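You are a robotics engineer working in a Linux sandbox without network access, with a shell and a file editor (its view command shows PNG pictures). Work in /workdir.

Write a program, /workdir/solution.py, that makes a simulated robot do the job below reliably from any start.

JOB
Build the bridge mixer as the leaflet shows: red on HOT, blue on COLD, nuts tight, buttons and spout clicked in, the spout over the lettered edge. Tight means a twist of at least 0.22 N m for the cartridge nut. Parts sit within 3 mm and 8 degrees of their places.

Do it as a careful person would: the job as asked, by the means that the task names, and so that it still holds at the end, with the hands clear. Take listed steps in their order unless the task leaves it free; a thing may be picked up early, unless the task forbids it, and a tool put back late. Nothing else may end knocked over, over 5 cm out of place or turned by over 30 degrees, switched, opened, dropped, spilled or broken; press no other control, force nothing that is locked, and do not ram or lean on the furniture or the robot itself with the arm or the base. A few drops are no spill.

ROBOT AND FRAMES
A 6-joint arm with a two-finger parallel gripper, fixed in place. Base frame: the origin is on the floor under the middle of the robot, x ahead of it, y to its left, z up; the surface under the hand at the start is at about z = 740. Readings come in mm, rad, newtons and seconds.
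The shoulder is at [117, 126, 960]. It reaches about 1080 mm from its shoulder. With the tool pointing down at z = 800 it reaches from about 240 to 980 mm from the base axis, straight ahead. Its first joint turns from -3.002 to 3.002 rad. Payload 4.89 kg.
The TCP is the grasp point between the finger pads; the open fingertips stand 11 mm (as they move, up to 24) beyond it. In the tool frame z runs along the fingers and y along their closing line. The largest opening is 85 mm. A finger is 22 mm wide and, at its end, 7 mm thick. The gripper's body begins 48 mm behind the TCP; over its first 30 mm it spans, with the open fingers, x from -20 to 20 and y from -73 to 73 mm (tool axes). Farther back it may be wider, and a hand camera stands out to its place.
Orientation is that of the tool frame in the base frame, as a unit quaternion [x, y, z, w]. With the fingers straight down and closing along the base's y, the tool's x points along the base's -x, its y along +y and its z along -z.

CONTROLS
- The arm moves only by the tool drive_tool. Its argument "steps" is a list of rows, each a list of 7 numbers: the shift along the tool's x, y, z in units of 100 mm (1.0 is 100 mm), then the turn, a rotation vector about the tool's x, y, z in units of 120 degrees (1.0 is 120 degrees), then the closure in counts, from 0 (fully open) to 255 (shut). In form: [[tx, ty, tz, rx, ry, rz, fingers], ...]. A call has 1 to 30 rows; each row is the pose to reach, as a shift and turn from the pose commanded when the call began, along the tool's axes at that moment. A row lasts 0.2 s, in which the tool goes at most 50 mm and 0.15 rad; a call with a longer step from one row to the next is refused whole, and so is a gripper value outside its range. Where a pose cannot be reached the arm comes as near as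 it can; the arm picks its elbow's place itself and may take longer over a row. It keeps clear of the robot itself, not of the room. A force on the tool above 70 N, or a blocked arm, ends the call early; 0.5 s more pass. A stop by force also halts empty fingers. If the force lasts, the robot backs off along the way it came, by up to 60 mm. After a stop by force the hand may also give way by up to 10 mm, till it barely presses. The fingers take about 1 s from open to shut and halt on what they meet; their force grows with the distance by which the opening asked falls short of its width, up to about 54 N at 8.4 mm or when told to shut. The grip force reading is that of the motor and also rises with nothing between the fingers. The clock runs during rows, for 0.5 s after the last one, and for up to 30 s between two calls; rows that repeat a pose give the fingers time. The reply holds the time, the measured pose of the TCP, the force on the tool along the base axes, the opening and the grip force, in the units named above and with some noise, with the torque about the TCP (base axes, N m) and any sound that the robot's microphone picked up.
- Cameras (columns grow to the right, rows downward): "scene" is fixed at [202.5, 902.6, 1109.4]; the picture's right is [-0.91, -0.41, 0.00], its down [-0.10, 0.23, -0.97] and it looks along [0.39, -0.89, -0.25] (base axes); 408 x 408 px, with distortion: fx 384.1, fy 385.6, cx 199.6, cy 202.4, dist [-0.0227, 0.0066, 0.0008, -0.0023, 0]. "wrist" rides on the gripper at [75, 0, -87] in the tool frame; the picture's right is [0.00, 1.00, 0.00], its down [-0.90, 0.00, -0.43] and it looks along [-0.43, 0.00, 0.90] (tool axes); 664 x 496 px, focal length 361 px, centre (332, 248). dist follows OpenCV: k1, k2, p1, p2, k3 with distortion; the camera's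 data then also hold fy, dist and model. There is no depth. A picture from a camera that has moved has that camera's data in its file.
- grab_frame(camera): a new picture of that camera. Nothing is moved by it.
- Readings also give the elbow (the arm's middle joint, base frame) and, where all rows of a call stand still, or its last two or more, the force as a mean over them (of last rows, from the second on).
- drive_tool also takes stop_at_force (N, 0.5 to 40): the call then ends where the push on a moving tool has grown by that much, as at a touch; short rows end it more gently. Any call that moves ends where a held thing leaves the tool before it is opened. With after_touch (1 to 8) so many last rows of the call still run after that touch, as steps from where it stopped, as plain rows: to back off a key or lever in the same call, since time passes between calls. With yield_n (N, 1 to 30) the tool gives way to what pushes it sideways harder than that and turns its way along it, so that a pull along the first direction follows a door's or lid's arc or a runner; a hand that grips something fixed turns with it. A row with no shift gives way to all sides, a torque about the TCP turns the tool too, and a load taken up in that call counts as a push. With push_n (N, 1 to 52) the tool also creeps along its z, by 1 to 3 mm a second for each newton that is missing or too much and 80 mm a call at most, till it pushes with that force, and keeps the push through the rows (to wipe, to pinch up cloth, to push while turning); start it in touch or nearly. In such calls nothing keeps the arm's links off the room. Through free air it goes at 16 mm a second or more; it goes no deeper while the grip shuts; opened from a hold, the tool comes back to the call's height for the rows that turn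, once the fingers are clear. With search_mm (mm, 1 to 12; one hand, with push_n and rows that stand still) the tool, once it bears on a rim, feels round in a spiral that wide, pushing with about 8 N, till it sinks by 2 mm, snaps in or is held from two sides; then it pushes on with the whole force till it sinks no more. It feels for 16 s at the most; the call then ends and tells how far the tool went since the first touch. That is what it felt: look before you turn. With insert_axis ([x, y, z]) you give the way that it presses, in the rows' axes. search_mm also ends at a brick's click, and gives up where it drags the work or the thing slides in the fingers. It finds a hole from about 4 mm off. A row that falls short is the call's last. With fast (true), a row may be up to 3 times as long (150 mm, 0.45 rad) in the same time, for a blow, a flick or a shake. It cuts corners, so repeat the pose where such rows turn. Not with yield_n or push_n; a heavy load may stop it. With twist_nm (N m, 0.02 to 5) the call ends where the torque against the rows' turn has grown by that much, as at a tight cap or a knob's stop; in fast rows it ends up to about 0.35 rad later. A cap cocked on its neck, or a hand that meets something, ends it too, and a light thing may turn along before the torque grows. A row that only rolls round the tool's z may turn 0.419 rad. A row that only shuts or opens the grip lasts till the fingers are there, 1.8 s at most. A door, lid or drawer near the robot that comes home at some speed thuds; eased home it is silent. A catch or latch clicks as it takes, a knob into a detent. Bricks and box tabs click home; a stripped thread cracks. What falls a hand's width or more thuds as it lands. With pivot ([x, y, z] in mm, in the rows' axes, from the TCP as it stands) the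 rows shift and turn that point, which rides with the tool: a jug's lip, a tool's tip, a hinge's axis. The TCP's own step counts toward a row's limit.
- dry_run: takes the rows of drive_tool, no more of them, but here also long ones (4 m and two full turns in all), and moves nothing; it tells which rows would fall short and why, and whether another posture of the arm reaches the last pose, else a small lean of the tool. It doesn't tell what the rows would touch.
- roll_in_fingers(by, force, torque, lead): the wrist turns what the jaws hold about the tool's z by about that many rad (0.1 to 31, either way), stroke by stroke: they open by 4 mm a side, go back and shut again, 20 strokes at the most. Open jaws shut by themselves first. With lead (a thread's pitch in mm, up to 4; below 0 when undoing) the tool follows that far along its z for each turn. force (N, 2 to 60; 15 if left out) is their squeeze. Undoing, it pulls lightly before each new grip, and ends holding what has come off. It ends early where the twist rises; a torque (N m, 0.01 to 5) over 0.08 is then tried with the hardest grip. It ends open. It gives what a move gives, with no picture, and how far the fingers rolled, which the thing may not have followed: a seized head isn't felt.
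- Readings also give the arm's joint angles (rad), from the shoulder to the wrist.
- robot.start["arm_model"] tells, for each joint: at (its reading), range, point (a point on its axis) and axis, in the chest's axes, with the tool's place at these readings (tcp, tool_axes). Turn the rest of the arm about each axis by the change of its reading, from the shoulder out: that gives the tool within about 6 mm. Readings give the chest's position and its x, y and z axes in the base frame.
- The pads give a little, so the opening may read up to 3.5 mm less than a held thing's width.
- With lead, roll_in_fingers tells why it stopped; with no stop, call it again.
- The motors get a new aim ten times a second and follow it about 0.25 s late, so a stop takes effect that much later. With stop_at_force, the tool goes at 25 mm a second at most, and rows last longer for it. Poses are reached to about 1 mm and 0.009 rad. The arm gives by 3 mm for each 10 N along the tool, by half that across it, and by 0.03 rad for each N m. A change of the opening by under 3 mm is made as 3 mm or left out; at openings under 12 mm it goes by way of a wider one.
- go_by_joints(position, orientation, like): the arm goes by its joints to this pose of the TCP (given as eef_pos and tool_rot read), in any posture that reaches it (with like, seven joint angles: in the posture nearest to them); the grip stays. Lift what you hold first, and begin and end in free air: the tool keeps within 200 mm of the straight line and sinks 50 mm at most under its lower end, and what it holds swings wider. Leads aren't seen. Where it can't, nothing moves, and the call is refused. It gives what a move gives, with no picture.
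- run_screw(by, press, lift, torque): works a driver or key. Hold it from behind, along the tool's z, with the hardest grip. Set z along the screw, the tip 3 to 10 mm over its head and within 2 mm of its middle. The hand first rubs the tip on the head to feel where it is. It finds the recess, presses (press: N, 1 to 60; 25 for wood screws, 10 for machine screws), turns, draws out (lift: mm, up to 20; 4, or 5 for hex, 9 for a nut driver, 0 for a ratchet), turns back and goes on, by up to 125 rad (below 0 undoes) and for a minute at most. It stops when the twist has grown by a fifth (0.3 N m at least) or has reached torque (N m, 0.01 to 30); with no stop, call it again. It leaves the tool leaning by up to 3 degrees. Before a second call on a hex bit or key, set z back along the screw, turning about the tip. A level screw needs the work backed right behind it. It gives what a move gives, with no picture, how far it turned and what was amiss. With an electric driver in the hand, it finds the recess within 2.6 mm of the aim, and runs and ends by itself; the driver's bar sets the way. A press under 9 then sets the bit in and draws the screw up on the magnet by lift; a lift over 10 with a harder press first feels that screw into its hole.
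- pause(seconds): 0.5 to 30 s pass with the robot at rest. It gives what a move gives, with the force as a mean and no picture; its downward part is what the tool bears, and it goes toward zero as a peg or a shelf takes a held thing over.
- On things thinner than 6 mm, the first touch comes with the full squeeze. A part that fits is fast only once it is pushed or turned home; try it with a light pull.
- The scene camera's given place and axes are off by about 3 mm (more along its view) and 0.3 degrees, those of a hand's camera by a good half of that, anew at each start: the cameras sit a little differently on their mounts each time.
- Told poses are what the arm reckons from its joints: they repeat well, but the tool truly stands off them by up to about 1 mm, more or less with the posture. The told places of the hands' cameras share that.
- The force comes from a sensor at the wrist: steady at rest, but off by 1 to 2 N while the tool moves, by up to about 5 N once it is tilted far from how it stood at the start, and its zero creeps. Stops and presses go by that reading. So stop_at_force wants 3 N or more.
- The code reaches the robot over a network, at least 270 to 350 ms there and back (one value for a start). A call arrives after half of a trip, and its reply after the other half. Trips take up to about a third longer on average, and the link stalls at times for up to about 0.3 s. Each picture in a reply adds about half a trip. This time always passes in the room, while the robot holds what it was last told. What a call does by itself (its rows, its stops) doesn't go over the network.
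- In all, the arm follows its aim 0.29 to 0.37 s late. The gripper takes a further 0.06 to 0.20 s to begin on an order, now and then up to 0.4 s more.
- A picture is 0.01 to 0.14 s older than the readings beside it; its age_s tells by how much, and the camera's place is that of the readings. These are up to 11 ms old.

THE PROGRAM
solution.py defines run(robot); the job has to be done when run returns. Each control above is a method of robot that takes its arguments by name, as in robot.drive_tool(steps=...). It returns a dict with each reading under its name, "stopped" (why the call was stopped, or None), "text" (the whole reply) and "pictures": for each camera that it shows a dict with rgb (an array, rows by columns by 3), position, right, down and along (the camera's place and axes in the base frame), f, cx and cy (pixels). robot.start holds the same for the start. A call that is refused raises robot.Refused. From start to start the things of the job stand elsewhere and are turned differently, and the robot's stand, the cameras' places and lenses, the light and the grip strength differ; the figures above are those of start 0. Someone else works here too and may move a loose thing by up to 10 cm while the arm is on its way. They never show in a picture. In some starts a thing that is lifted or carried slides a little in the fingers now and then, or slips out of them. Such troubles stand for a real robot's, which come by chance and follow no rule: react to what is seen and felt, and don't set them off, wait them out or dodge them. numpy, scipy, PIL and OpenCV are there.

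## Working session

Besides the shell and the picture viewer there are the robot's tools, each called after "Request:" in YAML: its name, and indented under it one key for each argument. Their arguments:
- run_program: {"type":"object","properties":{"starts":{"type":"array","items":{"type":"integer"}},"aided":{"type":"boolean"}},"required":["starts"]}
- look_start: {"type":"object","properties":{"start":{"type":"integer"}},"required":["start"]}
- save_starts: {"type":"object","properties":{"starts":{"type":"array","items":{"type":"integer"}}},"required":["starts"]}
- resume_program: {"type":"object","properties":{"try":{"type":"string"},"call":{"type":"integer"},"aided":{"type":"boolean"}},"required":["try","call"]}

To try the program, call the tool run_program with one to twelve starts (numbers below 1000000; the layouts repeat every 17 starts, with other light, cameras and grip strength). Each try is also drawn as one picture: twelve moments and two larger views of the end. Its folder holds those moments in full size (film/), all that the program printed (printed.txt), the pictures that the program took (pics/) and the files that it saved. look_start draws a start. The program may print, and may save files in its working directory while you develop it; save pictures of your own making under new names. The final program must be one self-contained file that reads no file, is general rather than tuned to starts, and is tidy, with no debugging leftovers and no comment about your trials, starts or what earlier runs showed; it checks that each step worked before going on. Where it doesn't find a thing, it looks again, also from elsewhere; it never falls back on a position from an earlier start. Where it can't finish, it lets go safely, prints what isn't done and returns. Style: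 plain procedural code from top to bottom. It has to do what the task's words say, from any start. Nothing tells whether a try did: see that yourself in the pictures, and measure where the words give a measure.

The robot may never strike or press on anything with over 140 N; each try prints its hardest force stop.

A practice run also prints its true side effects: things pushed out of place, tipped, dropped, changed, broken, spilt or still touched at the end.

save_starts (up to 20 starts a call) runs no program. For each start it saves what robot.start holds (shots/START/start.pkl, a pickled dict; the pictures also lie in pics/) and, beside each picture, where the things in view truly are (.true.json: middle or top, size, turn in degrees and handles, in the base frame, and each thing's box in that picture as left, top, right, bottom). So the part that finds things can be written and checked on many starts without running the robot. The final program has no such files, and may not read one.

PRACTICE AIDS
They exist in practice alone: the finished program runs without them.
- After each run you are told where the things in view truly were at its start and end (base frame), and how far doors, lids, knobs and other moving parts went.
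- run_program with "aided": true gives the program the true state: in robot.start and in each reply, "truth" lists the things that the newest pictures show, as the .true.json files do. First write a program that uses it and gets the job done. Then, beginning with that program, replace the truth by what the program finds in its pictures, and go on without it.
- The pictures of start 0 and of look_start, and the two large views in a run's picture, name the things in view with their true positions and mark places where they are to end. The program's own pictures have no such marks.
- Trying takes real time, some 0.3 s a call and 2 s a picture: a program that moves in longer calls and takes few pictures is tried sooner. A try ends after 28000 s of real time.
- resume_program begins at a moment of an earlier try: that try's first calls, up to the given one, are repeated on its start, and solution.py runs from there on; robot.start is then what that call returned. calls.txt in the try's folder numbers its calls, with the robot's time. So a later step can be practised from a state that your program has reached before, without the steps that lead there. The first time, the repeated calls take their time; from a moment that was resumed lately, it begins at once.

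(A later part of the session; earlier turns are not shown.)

View /workdir/runs/016_start22/film.png

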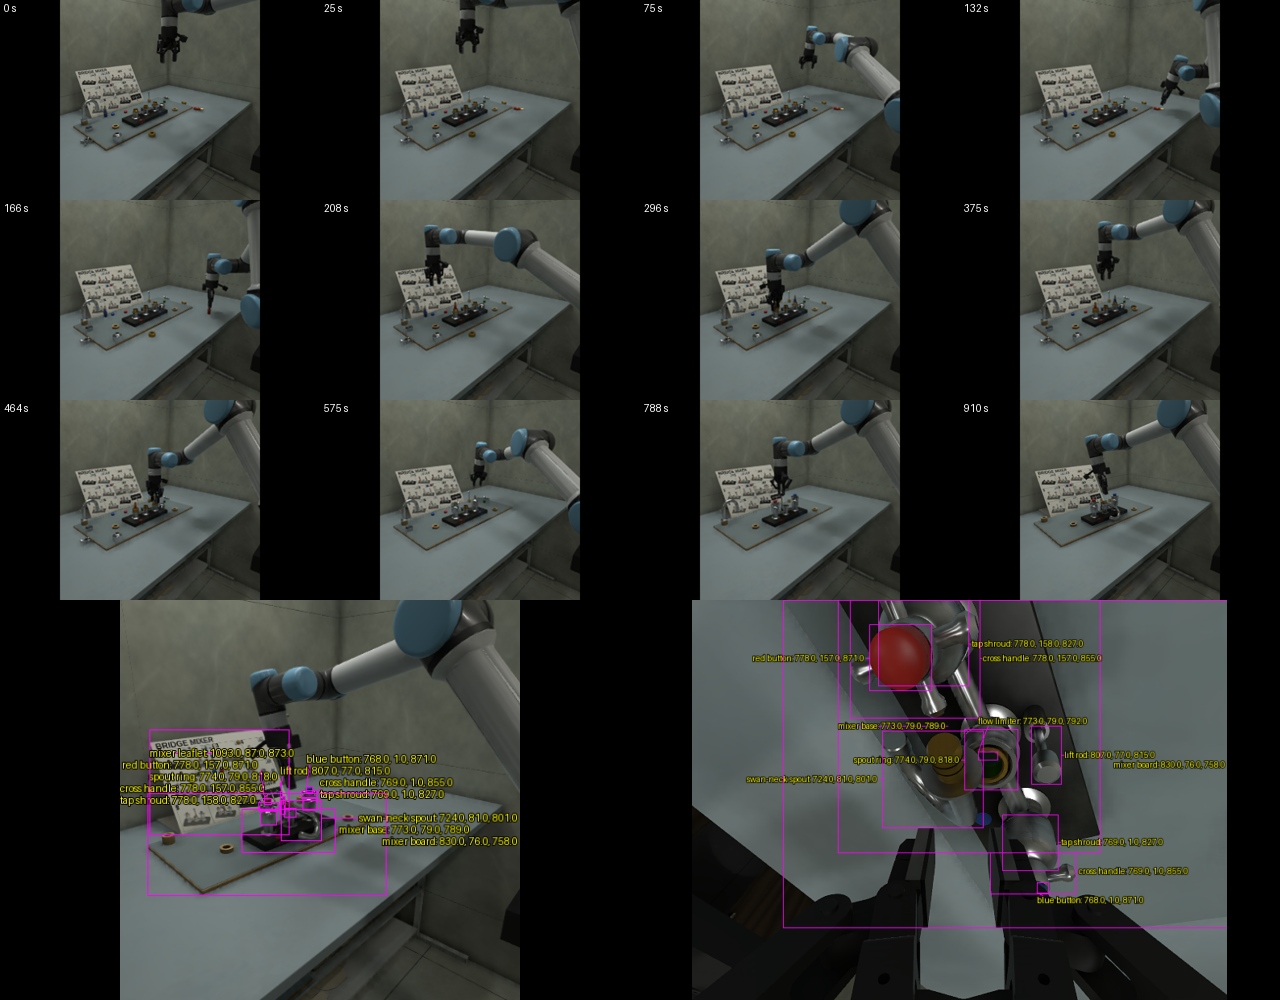

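```bash
cd /workdir; wc -l dev/p*.py; cat dev/p6_work.py
```

```text
  263 dev/p1_models.py
  224 dev/p2_vision.py
  214 dev/p2b_search.py
  135 dev/p3_arm.py
  287 dev/p4_plan.py
  206 dev/p5_look.py
  374 dev/p6_work.py
   27 dev/pl.py
 1730 total
# ---------------------------------------------------------------- carrying parts

def still_held(item):
    return arm.width > item.grip_width - 3.5


def approach(item, socket, views):
    """Bring the open hand before a part and measure it once more, choosing anew if that matters. Returns the grasp."""
    for _ in range(3):
        grasp = choose_grasp(item, socket)
        require(grasp, "it cannot be grasped where it is")
        note_grasp(item, grasp)
        arm.grip = closure(grasp.opening)
        travel(backed(item.where @ grasp.tool, BACK_OFF))
        views = views + [look()]
        where = settled(item, refine(item.model, item.where, views, (4, 3, 2, 2)), views)[1]
        note_fit("near", item, where, quality(item.model, where, views[-1:]), quality(item.model, where, views[:-1]))
        require(quality(item.model, where, views[-1:]) > 0.4 * quality(item.model, where, views[:-1]), "it has been moved")
        shift, twist = apart(item.where @ grasp.tool, where @ grasp.tool)
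        item.where = where
        if shift < 2 and twist < 0.08:
            break
    return grasp


def pick(item, grasp):
    """Take a part and lift it off its place."""
    tool = item.where @ grasp.tool
    go(backed(tool, BACK_OFF - 8), tool, stop_at_force=6)
    short = apply(np.linalg.inv(arm.tool), tool[:3, 3])
    note("in", short, arm.reply["stopped"])
    if np.linalg.norm(short) < 3:
        set_grip(SHUT)
    note("width", arm.width, grasp.width)
    narrowest = 5 if grasp.plan == "shift" else grasp.width - 3.5
    if not narrowest < arm.width < grasp.width + (1.4 if grasp.plan == "fit" and "cartridge" in item.name else 3.5):
        empty = arm.width < 3
        scene.missed.append(tool)
        set_grip(closure(grasp.opening))
        go(backed(tool, BACK_OFF))
        if empty:
            give_up_spot(item)
        raise RuntimeError("the grasp missed")
    forget(item)
    item.in_hand, item.grip_width, item.taken_at = pose(short * [1, 0, 1]) @ np.linalg.inv(grasp.tool), arm.width, tool
    scene.held.append(item)
    stopped = go(shifted(arm.aim, 35 * Z), stop_at_force=40)
    require(not stopped and still_held(item), "it did not come up")


def check_hold(item):
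    """Measure how the part sits in the fingers, where it may have slid. Returns the view."""
    view = look()
    require(still_held(item), "it slipped out")
    model, axes, centre = item.model, arm.tool[:3, :3], middle(item)
    firm = refine(model, item.where, [view], (3, 2, 2), (0.3, 0.1, 0.3, 0.003, 0.01, 0.01), axes)
    rotations = [turn(axes[:, 1], angle) @ item.where[:3, :3] for angle in span(-0.4, 0.4, 0.09)]
    guesses = scan(model, rotations, lambda _: centre + grid(span(-6, 6, 1), (0,), span(-6, 12, 1)) @ axes.T, [view], 0.8)
    guesses = guesses[:3] + [shifted(item.where, -drop * Z) for drop in (0, 2, 4, 6, 9, 12)]
    slid = [refine(model, where, [view], (4, 3, 2, 2), (1, 0.1, 1, 0.003, 0.05, 0.03), axes) for where in guesses]
    if item.name == "spout":
        guesses += [nudged(item.where, np.r_[0, 0, 0, axis * angle], arm.tool[:3, 3]) for axis in axes.T for angle in (-0.15, 0.15)]
        slid += [refine(model, where, [view], (24, 18, 12, 9, 7, 5, 4, 3, 2), (3, 1, 3, 0.1, 0.1, 0.1), axes) for where in guesses]

    def merit(where):
        shift, twist = apart(where, firm)
        return quality(model, where, [view]) / (1 if where is firm else 1.2 + min(0.06 * shift + twist, 0.7))
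    note_hold(item, view, firm, max(slid, key=merit), merit)
    item.where = max([firm] + slid, key=merit)
    item.in_hand = np.linalg.inv(arm.tool) @ item.where
    return view


def tool_for(item, goal):
    return goal @ np.linalg.inv(item.in_hand)


def present_grasp(item):
    return SimpleNamespace(tool=np.linalg.inv(item.in_hand), width=item.grip_width)


def let_go(item):
    """Open the fingers and draw them back along themselves."""
    where = arm.tool @ item.in_hand
    set_grip(closure(item.grip_width + 11))
    forget(item)
    item.where = where
    go(backed(arm.aim, BACK_OFF))


def set_down(item, goal):
    """Lower the held part until it touches down, and leave it there."""
    travel(tool_for(item, shifted(goal, 30 * Z)))
    tool = tool_for(item, goal)
    check_hold(item)
    if room(tool_for(item, goal), solid_hand(arm.width), surroundings()) > 0:
        tool = tool_for(item, goal)
    go(shifted(tool, 22 * Z), shifted(tool, -4 * Z), stop_at_force=4)
    note("set down", (arm.tool @ item.in_hand)[:3, 3] - goal[:3, 3], arm.reply["stopped"])
    let_go(item)
    scene.loose.append(item)


def free_hand():
    """After a trouble, put down what is still held, or look for what was lost."""
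    for item in list(scene.held):
        if still_held(item):
            go(shifted(arm.aim, np.clip(scene.base[2, 3] + STEM_TOP + 15 - lowest(arm.aim), 1, 80) * Z), stop_at_force=30)
        look()
        if still_held(item):
            grasp, obstacles = present_grasp(item), surroundings()
            found = placing(grasp, parking_poses(item, grasp, free_spots(item, obstacles)), obstacles, 1)
            set_down(item, found[1] if found else item.taken_at @ item.in_hand)
        else:
            forget(item)
            set_grip(closure(50))
            search_round(middle(item))


# ---------------------------------------------------------------- fitting parts

CLICK_FORCE, FIRST_PUSH, TIGHT = 50, 14, 0.34


def foot(item):
    """Height of the held part's foot over the board."""
    return (arm.tool @ item.in_hand)[2, 3] - scene.base[2, 3]


def straight_down():
    """The direction of gravity along the tool's axes."""
    return [*map(float, -arm.aim[2, :3])]


def line_up(item, goal):
    """Bring the held part over its socket, and measure both there. Returns where the part is to go."""
    kind = PARTS[item.name]
    height = (kind.top + HOVER - kind.release) * Z
    travel(tool_for(item, shifted(goal, height)))
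    for _ in range(3):
        view = check_hold(item)
        base = refine(scene.shapes["base"], scene.base, [view], (4, 3, 2, 2), (1, 1, 0.01, *LEVEL, 1e-3))
        note("base shift", base[:3, 3] - scene.base[:3, 3], match(scene.shapes["base"], base, [view])[0])
        measured = shifted(goal, base[:3, 3] - scene.base[:3, 3])
        hover = tool_for(item, shifted(measured, height))
        shift, twist = apart(arm.aim, hover)
        if shift < 3 and twist < 0.06:
            break
        require(placing(present_grasp(item), [(0, measured)], surroundings(), 0.1), "it slid too far in the fingers")
        require(not go(hover), "the hand was stopped over the mixer")
    return measured


def feel_for_opening(item, aim):
    """Search round this aim for the opening. A rod would pivot in the fingers if it were dragged, so it is tapped about."""
    if item.name != "lift rod":
        drive([arm.aim] * 3, push_n=max(PARTS[item.name].push, 9), search_mm=3, insert_axis=straight_down())
        return
    closing = unit(aim[:3, 1] * [1, 1, 0])
    for across, along in ((2.8, 0), (-2.8, 0), (0, 2.5), (0, -2.5), (5, 0), (-5, 0), (3, 2.5), (-3, -2.5), (3, -2.5), (-3, 2.5)):
        over = shifted(aim, across * np.cross(closing, Z) + along * closing)
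        if foot(item) > GUIDE_TOP - 6:
            go(shifted(arm.aim, (over[2, 3] - arm.aim[2, 3]) * Z), over)
            go(shifted(over, -14 * Z), stop_at_force=4)


def lower(item, goal):
    """Lower the held part into its socket, feeling for the opening if it bears on a rim."""
    kind = PARTS[item.name]
    above = tool_for(item, shifted(goal, (kind.top + 4 - kind.release) * Z))
    go(above, stop_at_force=6)
    note("above", (arm.tool[:3, 3] - above[:3, 3]))
    arm.aim = arm.tool
    go(above, stop_at_force=6)
    overtravel = 0 if kind.release - kind.seat > 10 else 2.5 + 0.3 * kind.push
    for _ in range(3):
        go(shifted(arm.aim, (tool_for(item, goal)[2, 3] - overtravel - arm.aim[2, 3]) * Z), stop_at_force=kind.push)
        note("lowered", foot(item) - kind.release, (arm.tool @ item.in_hand)[:2, 3] - goal[:2, 3], arm.force, arm.reply["stopped"])
        if still_held(item) and foot(item) > kind.release + kind.slack:
            feel_for_opening(item, above)
            note("searched", foot(item) - kind.release, (arm.tool @ item.in_hand)[:2, 3] - goal[:2, 3])
        require(still_held(item), "it slipped out")
        if foot(item) < kind.release + kind.slack:
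            return
    raise RuntimeError("it does not go in")


def click_home(item, socket):
    """Press a part home with the fingertips, harder step by step, until it clicks.

    They bear shut on a button's top. For the spout they come from behind, astride the lift rod, and bear on its collar.
    """
    if item.name == "spout":
        width, rotation = 25, socket[:3, :3] @ turn(Y, 0.52) @ DOWN
        touch = pose(apply(socket, (NECK + 6) * Z) + rotation @ (11, 0, -finger_reach(width)), rotation)
        set_grip(closure(width))
        travel(backed(touch, 30))
    else:
        rotation = swing(arm.aim[:3, 2], -Z) @ arm.aim[:3, :3]
        touch = pose(apply(item.where, (0, 0, 13 + finger_reach(0))), rotation)
        go(backed(touch, 30))
        set_grip(SHUT)
    if go(shifted(touch, 3 * Z), shifted(touch, -7 * Z), stop_at_force=5):
        for force in (25, CLICK_FORCE, CLICK_FORCE):
            if not arm.clicked:
                drive([arm.aim] * 8, push_n=force, insert_axis=straight_down())
                note("pressed", arm.tool[:3, 3] - touch[:3, 3], arm.force, arm.clicked)
    go(arm.tool, shifted(touch, 3 * Z))
    go(backed(touch, BACK_OFF))


def rolled(centre, roll):
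    """The upright tool pose at this point in which the last joint stands at this angle."""
    return pose(centre, turn(Z, posture(pose(centre, DOWN)).roll - roll) @ DOWN)


def twist(angle, step, **options):
    """Roll the tool about its axis, in rows of this step."""
    turns = np.linspace(0, angle, max(1, int(np.ceil(abs(angle) / step))) + 1)[1:]
    return drive([arm.aim @ pose(rotation=turn(Z, a)) for a in turns], **options)


def tighten(nut):
    """Run a nut down its three turns with a light grip, then tighten it slowly. Returns whether it got tight."""
    width = PARTS["nut"].holds[0].width
    centre = np.array([*nut.where[:2, 3], scene.base[2, 3] + 69.5 + finger_reach(width)])
    arm.grip = closure(width + 10)
    blocked = go(rolled(centre + 30 * Z, arm.roll), rolled(centre, arm.roll), stop_at_force=8)
    quick, tight = 3, False
    for _ in range(0 if blocked else 12):
        twist(-ROLL_LIMIT - arm.roll, 0.41)
        go(rolled(centre, -ROLL_LIMIT))
        set_grip(closure(width - 3) if quick else SHUT)
        if quick:
            quick = 0 if twist(2 * ROLL_LIMIT, 0.41, twist_nm=0.15, push_n=4) else quick - 1
        else:
            tight = "torque" in (twist(1.79, 0.06, twist_nm=TIGHT, push_n=4) or "")
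        note("stroke", quick, arm.roll + ROLL_LIMIT, arm.reply["torque"][2], arm.tool[:3, 3] - centre, arm.reply["finger_force"], arm.reply["stopped"])
        set_grip(closure(width + 10))
        if tight:
            break
    go(rolled(centre + 55 * Z, arm.roll))
    return tight


def limiter_is_in(socket):
    """Whether green shows down in the bore from straight above, and none above the neck."""
    for view in views_of([(apply(socket, NECK * Z), 170, (0, -0.47), 0)]):
        def greenness(radius, height):
            points = apply(socket, np.array(circle(radius, height))[:, :3])
            red, green, blue = lookup(view.tone, project(view, points)[0]).T
            return green - (red + blue) / 2
        inside, outside = greenness(6, PARTS["limiter"].seat + 17), greenness(16, SHOULDER)
        note("green", np.percentile(inside, [10, 50, 90]) * 100, np.percentile(outside, [10, 50, 90]) * 100)
        return np.percentile(inside, 70) > np.median(outside) + 0.1
    return False


def along_socket(item, socket, views):
    """The best fit of a part along its socket's axis: its quality and its pose."""
    kind, model = PARTS[item.name], item.model
    rotation = swing(item.where[:3, 2], Z) @ item.where[:3, :3]
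    guesses = [pose(apply(socket, height * Z), rotation) for height in np.arange(kind.seat - 2, kind.top + 3, 2)]
    guesses = guesses[1:2] + sorted(guesses, key=lambda where: -quality(model, where, views))[:3]
    fits = [refine(model, where, views, (4, 3, 2, 2), (0.3, 0.3, 0.3, 0.01, 0.01, 0.1)) for where in guesses]
    return max(((quality(model, where, views), where) for where in fits), key=lambda fit: fit[0])


def confirm(item, socket):
    """See that a part sits in its place. One that does not counts as loose again, or as lost."""
    kind = PARTS[item.name]
    if item.name == "limiter":
        item.where = socket @ pose(kind.seat * Z)
        if limiter_is_in(socket):
            return True
        forget(item)
        return False
    views = [look()]
    for closer in (True, False):
        fit, where = along_socket(item, socket, views)
        local = np.linalg.inv(socket) @ where
        turned = np.arctan2(local[1, 0], local[0, 0]) * kind.turns
        askew = abs(np.arctan2(np.sin(turned), np.cos(turned))) / kind.turns if item.name in ("handle", "spout") else 0
        note_fit("sits", item, where, fit, local[:3, 3] - kind.seat * Z, np.degrees(tilt(local)), np.degrees(askew))
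        if fit > 0.22 and np.linalg.norm(local[:3, 3] - kind.seat * Z) < 2.9 and max(tilt(local), askew) < 0.12:
            item.where = where
            return True
        if closer:
            views += close_views(item)
    forget(item)
    if fit > 0.22:
        item.where = where
        scene.loose.append(item)
    return False


def fit_part(item, grasp, socket):
    """Put the held part in its place, and make it fast where it has to be."""
    goal = line_up(item, grasp.goal)
    arm.clicked = False
    lower(item, goal)
    if item.name == "spout":
        go(shifted(arm.aim, -FIRST_PUSH * Z), stop_at_force=40)
        note("pushed", foot(item) - PARTS["spout"].seat, arm.force, arm.clicked, arm.reply["stopped"])
        go(arm.tool)
    let_go(item)
    scene.fitted.append(item)
    fast = True
    if item.name == "nut":
        fast = tighten(item)
    elif (item.name == "spout" or "button" in item.name) and not arm.clicked:
        item.where = goal
        click_home(item, socket)
        fast = arm.clicked
    require(confirm(item, socket), "it does not sit in its place")
    if not fast:
        forget(item)
        scene.loose.append(item)
        raise RuntimeError("it is not fast")


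# ---------------------------------------------------------------- the job

HOT, COLD, MIDDLE, GUIDE = (0, SPACING, 0), (0, -SPACING, 0), (0, 0, 0), (GUIDE_X, 0, 0)
STEPS = (("red cartridge", HOT), ("blue cartridge", COLD), ("nut", HOT), ("nut", COLD), ("shroud", HOT), ("shroud", COLD),
         ("handle", HOT), ("handle", COLD), ("red button", HOT), ("blue button", COLD),
         ("limiter", MIDDLE), ("ring", MIDDLE), ("lift rod", GUIDE), ("spout", MIDDLE))


def do_step(name, socket):
    """Find, fetch and fit one part, trying again after a trouble. Returns whether it is done."""
    for attempt in range(1, 10):
        try:
            free_hand()
            item, views = locate(name, socket, attempt)
            grasp = approach(item, socket, views)
            pick(item, grasp)
            if grasp.plan == "fit":
                fit_part(item, grasp, socket)
                return True
            set_down(item, grasp.goal)
        except (RuntimeError, arm.robot.Refused) as trouble:
            print(f"{name}: {trouble}")
            note("TROUBLE", trouble)
    return False


def stand_clear():
    """Put down whatever is still held, and lift the open hand away."""
    try:
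        free_hand()
    except RuntimeError:
        for item in list(scene.held):
            go(shifted(arm.aim, (scene.base[2, 3] + TABLE - lowest(arm.aim)) * Z), stop_at_force=4)
            let_go(item)
    go(drawn_in(shifted(arm.aim, max(BOARD_TOP + 280 - arm.aim[2, 3], 1) * Z)))
    set_grip(OPEN)


def run(robot):
    start_arm(robot)
    vars(scene).update(shapes=build_shapes(), base=None, fixed=[], loose=[], fitted=[], held=[], clutter=[], missed=[])
    left = list(STEPS)
    try:
        find_mixer()
        survey(0)
    except RuntimeError as trouble:
        print(f"looking round: {trouble}")
    while scene.fixed and left and do_step(left[0][0], scene.base @ pose(left[0][1])):
        note("===== done", left[0][0])
        left.pop(0)
    stand_clear()
    print("Not done: " + ", ".join(name for name, _ in left) if left else "The mixer is built.")
    note_end()
```

```bash
cd /workdir; cat dev/p5_look.py
```

```text
# ---------------------------------------------------------------- looking around

BOARD_TOP = 752.0


def require(condition, trouble):
    if not condition:
        raise RuntimeError(trouble)


def travel(goal):
    stops = route_to(goal)
    require(stops, "there is no clear way")
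    stopped = go(*stops, brisk=not scene.held)
    require(not stopped, stopped)


def stand(target, distance, pixel, yaw=0):
    """A clear pose within reach from which the target shows at this pixel; None if there is none."""
    obstacles, boxes = surroundings(), solid_hand(arm.width)
    heading = np.arctan2(*(target - arm.shoulder)[1::-1])
    for farther, turned, lean in product((1, 1.15, 1.35, 1.6), (yaw, yaw - 0.6, yaw + 0.6), (0, 12, 24, 36, -15)):
        rotation = turn(Z, heading) @ turn(Y, -np.radians(lean)) @ turn(Z, turned) @ DOWN
        tool = viewpoint(target, distance * farther, pixel, rotation)
        if within_reach(tool, 3) and room(tool, boxes, obstacles) > 18:
            return tool
    return None


def views_of(shots):
    """Pictures for those of the (target, distance, pixel, yaw) shots that can be taken."""
    views = []
    for shot in shots:
        tool = stand(*shot)
        if tool is not None and route_to(tool):
            travel(tool)
            views.append(look())
    return views


def blobs(view, colour):
    _, _, sizes, centres = cv2.connectedComponentsWithStats(((view.colours == colour) & view.free).astype(np.uint8))
    return centres[1:][sizes[1:, 4] >= 12]


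def spot_base(view):
    """The mixer's base, found by its red and blue dots; None if it does not show."""
    model, fits = scene.shapes["base"], [(FAIR_FIT, None)]
    for hot, cold in product(*(on_plane(view, blobs(view, colour), BOARD_TOP + PLATE) for colour in (RED, BLUE))):
        if abs(np.linalg.norm(hot - cold) - 2 * SPACING) < 12:
            rotation = turn(Z, np.arctan2(*(cold - hot)[:2] * [1, -1]))
            guess = pose((hot + cold) / 2 - rotation @ (DOT_X, 0, PLATE), rotation)
            where = refine(model, guess, [view], slack=(8, 8, 8, *LEVEL, 0.1))
            fits.append((match(model, where, [view])[0], where))
    return max(fits, key=lambda fit: fit[0])[1]


def calibrate(views):
    """Fit the base's pose and the error of the camera's mount together, to views from several sides."""
    prior, gone = np.diag(np.array([10, 10, 10, *LEVEL, 0.1, 2, 2, 2, 0.005, 0.005, 0.005]) ** -2.0), np.zeros(12)
    for reach in (12, 10, 8, 6, 4, 3, 2, 2):
        equations = []
        for view in views:
            points, slopes, offsets, weights = edge_equations(scene.shapes["base"], scene.base, view, reach)
            axes, eye = view.camera[:3, :3], view.camera[:3, 3]
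            rows = np.c_[slopes, np.cross(points - scene.base[:3, 3], slopes), -slopes @ axes, np.cross(eye - points, slopes) @ axes]
            equations.append((rows, offsets, weights))
        step = solve(*map(np.concatenate, zip(*equations)), prior, -gone, reach)
        scene.base, gone = nudged(scene.base, step[:6], scene.base[:3, 3]), gone + step
        correction = pose(step[6:9], turn(step[9:], 1))
        arm.mount_error = arm.mount_error @ correction
        for view in views:
            view.camera = view.camera @ correction


def fit_leaflet(views, shifts, reaches):
    """Move the leaflet's stand to where it fits the views best, trying it at these shifts."""
    stand_ = scene.fixed[-1]
    fits = [refine(stand_.model, stand_.where @ pose(shift), views, reaches, (9, 9, 0.01, *LEVEL, 0.1)) for shift in shifts]
    stand_.where = max(fits, key=lambda where: match(stand_.model, where, views)[0])


def find_mixer():
    """Find the base and what stands fixed round it, and calibrate the camera on it."""
    for spot in ((700, 50), (650, -200), (650, 300), (500, 50), (700, 50)):
        go(viewpoint(np.array([*spot, BOARD_TOP + 18]), 470, (0, -0.25), DOWN), brisk=True)
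        scene.base = spot_base(look())
        if scene.base is not None:
            break
    require(scene.base is not None, "the mixer's base is not to be seen")
    views = []
    for yaw, lean, distance in ((2.1, 0, 250), (1, 25, 270), (0, 0, 300), (0, -15, 240), (-1, 25, 270), (-2.1, 0, 250), (0, 0, 420)):
        rotation = turn(Z, yaw) @ turn(Y, -np.radians(lean)) @ DOWN
        stopped = go(drawn_in(viewpoint(apply(scene.base, 60 * Z), distance, (0, -0.2), rotation)), brisk=True)
        require(not stopped, stopped)
        views.append(look())
    calibrate(views)
    require(match(scene.shapes["base"], scene.base, views)[0] > FAIR_FIT, "the mixer's base cannot be measured")
    scene.fixed = [thing("base", scene.base)] + [thing("holder", scene.base @ where, model) for model, where in holders()]
    scene.fixed.append(thing("leaflet", scene.base @ pose((240, 0, TABLE))))
    fit_leaflet(views, grid((-10, 10), np.arange(-72, 73, 12), (0,)), (14, 10, 6, 4, 2))
    note("base", scene.base[:3, 3], "mount", arm.mount_error[:3, 3], "leaflet", scene.fixed[-1].where[:3, 3])


def survey(round_):
    """Look over the whole table for the parts that are not accounted for; later rounds look wider and from elsewhere."""
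    xs, ys = ((-150, 40, 220), np.arange(-420, 441, 215)) if round_ == 0 else ((-250, -95, 60, 220), np.arange(-560, 561, 224))
    spots = [apply(scene.base, (x, y, 0)) for row, x in enumerate(xs) for y in ys[::(-1) ** row]]
    views = views_of([(spot, 330, (0, -0.22), 0.8 * np.sin(2 * round_)) for spot in spots])
    fit_leaflet(views[-2 * len(ys):], grid((-8, -3, 3), np.arange(-12, 13, 3), (0,)), (4, 3, 2))
    area = apply(scene.base, (TABLE_X, 0, 0)), (300, 540) if round_ == 0 else TABLE_HALF
    take_stock(views, *area)
    if not any(map(missing, PARTS)):
        scene.clutter += [spot for _, spot, _ in suspects(views, *area)]
    note_stock()


def search_round(spot):
    """Look for the parts that are not accounted for, near a spot."""
    spot = np.array([*spot[:2], floor_height(spot)])
    shots = [(spot + shift, 300, (0, -0.25), 0) for shift in grid((-45, 45), (-70, 70), (0,))[[0, 1, 3, 2]]]
    take_stock(views_of(shots), spot, (160, 170))
    note_stock()


def settled(item, where, views):
    """The better of a fit and of its like that rests squarely on the floor or in its holder: its quality and its pose."""
    model, thin = item.model, item.name == "lift rod"
    fit = quality(model, where, views), where
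    angle = min((0, np.radians(86.7) if thin else np.pi), key=lambda rest: abs(rest - tilt(where)))
    if abs(angle - tilt(where)) > 0.22 or apply(where, model.hull)[:, 2].min() > floor_height(where[:3, 3]) + 5:
        return fit
    rotation = swing(where[:3, 2], np.cos(angle) * Z + np.sin(angle) * unit(where[:3, 2] * [1, 1, 0])) @ where[:3, :3]
    place = at_rest(model, rotation, apply(where, model.middle)[None])[0]
    holder = min(scene.fixed, key=lambda other: np.linalg.norm((other.where[:3, 3] - place)[:2]))
    if thin and angle:
        rotations = [turn(Z, yaw) @ rotation for yaw in span(-0.15, 0.15, 0.015)]
        rough = scan(model, rotations, lambda turned: at_rest(model, turned, place[:2] + grid(*[span(-5, 5, 0.6)] * 2)), views, 2)[0]
        along = unit(rough[:3, 2] * [1, 1, 0])
        rested = max((shifted(rough, a * along + b * np.cross(Z, along)) for a, b in grid(range(-8, 9), (-0.6, 0, 0.6))),
                     key=lambda guess: quality(model, guess, views))
    elif thin and np.linalg.norm((holder.where[:3, 3] - place)[:2]) < 12:
        rested = pose(refine(holder.model, holder.where, views, (3, 2, 2), (1, 1, 0.01, *LEVEL, 1e-3))[:3, 3], rotation)
    else:
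        rested = refine(model, pose(place - rotation @ model.middle, rotation), views, (3, 2, 2), (3, 3, 0.1, *LEVEL, 0.2))
    rest_fit = quality(model, rested, views)
    return (max(rest_fit, fit[0]), rested) if rest_fit > (0.5 * fit[0] if thin else fit[0] - 0.04) else fit


def squared(item, views):
    """A cartridge's pose, turned about its axis so that the square of its stem fits."""
    fits = [refine(item.model, item.where @ pose(rotation=turn(Z, spin)), views, (2, 2), (0.05, 0.05, 0.05, *LEVEL, 0.1), item.where[:3, :3])
            for spin in span(0, np.pi / 2, 0.13)]
    return max(fits, key=lambda where: match(item.model, where, views)[0])


def close_views(item):
    return views_of([(middle(item), 165 + 1.5 * item.model.radius, pixel, 0) for pixel in ((-0.33, -0.35), (0.33, -0.1))])


def inspect(item):
    """Measure a loose part from near. Returns the views, or None if it is not there."""
    views = close_views(item)
    require(views, "it cannot be looked at")
    kept = polish(item.model, refine(item.model, item.where, views, (9, 7, 5, 4, 3, 2)), views, 8)
    fresh = hunt(item.name, apply(item.where, item.model.mark), views)
    fit, where = settled(item, max(kept, fresh, key=lambda entry: entry[0])[1], views)
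    note_fit("inspect", item, where, kept[0], fresh[0], fit)
    if fit < fair_fit(item.name):
        return None
    item.where = where
    if "cartridge" in item.name:
        item.where = squared(item, views)
    if item.name in REVERSIBLE and tilt(where) > np.pi / 2:
        item.where = nudged(where, np.r_[0, 0, 0, np.pi * where[:3, 0]], middle(item))
    return views


def forget(item):
    for group in (scene.loose, scene.held, scene.fitted):
        group[:] = [other for other in group if other is not item]


def give_up_spot(item):
    """A part is not where it seemed to be: distrust that spot, and look round it."""
    forget(item)
    scene.clutter.append(middle(item))
    search_round(middle(item))


def locate(name, socket, round_):
    """The loose part of this kind that is nearest to the socket, freshly measured, and the views of it."""
    if not any(item.name == name for item in scene.loose):
        survey(round_)
    for _ in range(3):
        choice = [item for item in scene.loose if item.name == name]
        if not choice:
            break
        item = min(choice, key=lambda other: np.linalg.norm(middle(other) - socket[:3, 3]))
        views = inspect(item)
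        if views:
            return item, views
        give_up_spot(item)
    raise RuntimeError("it is not to be seen")
```

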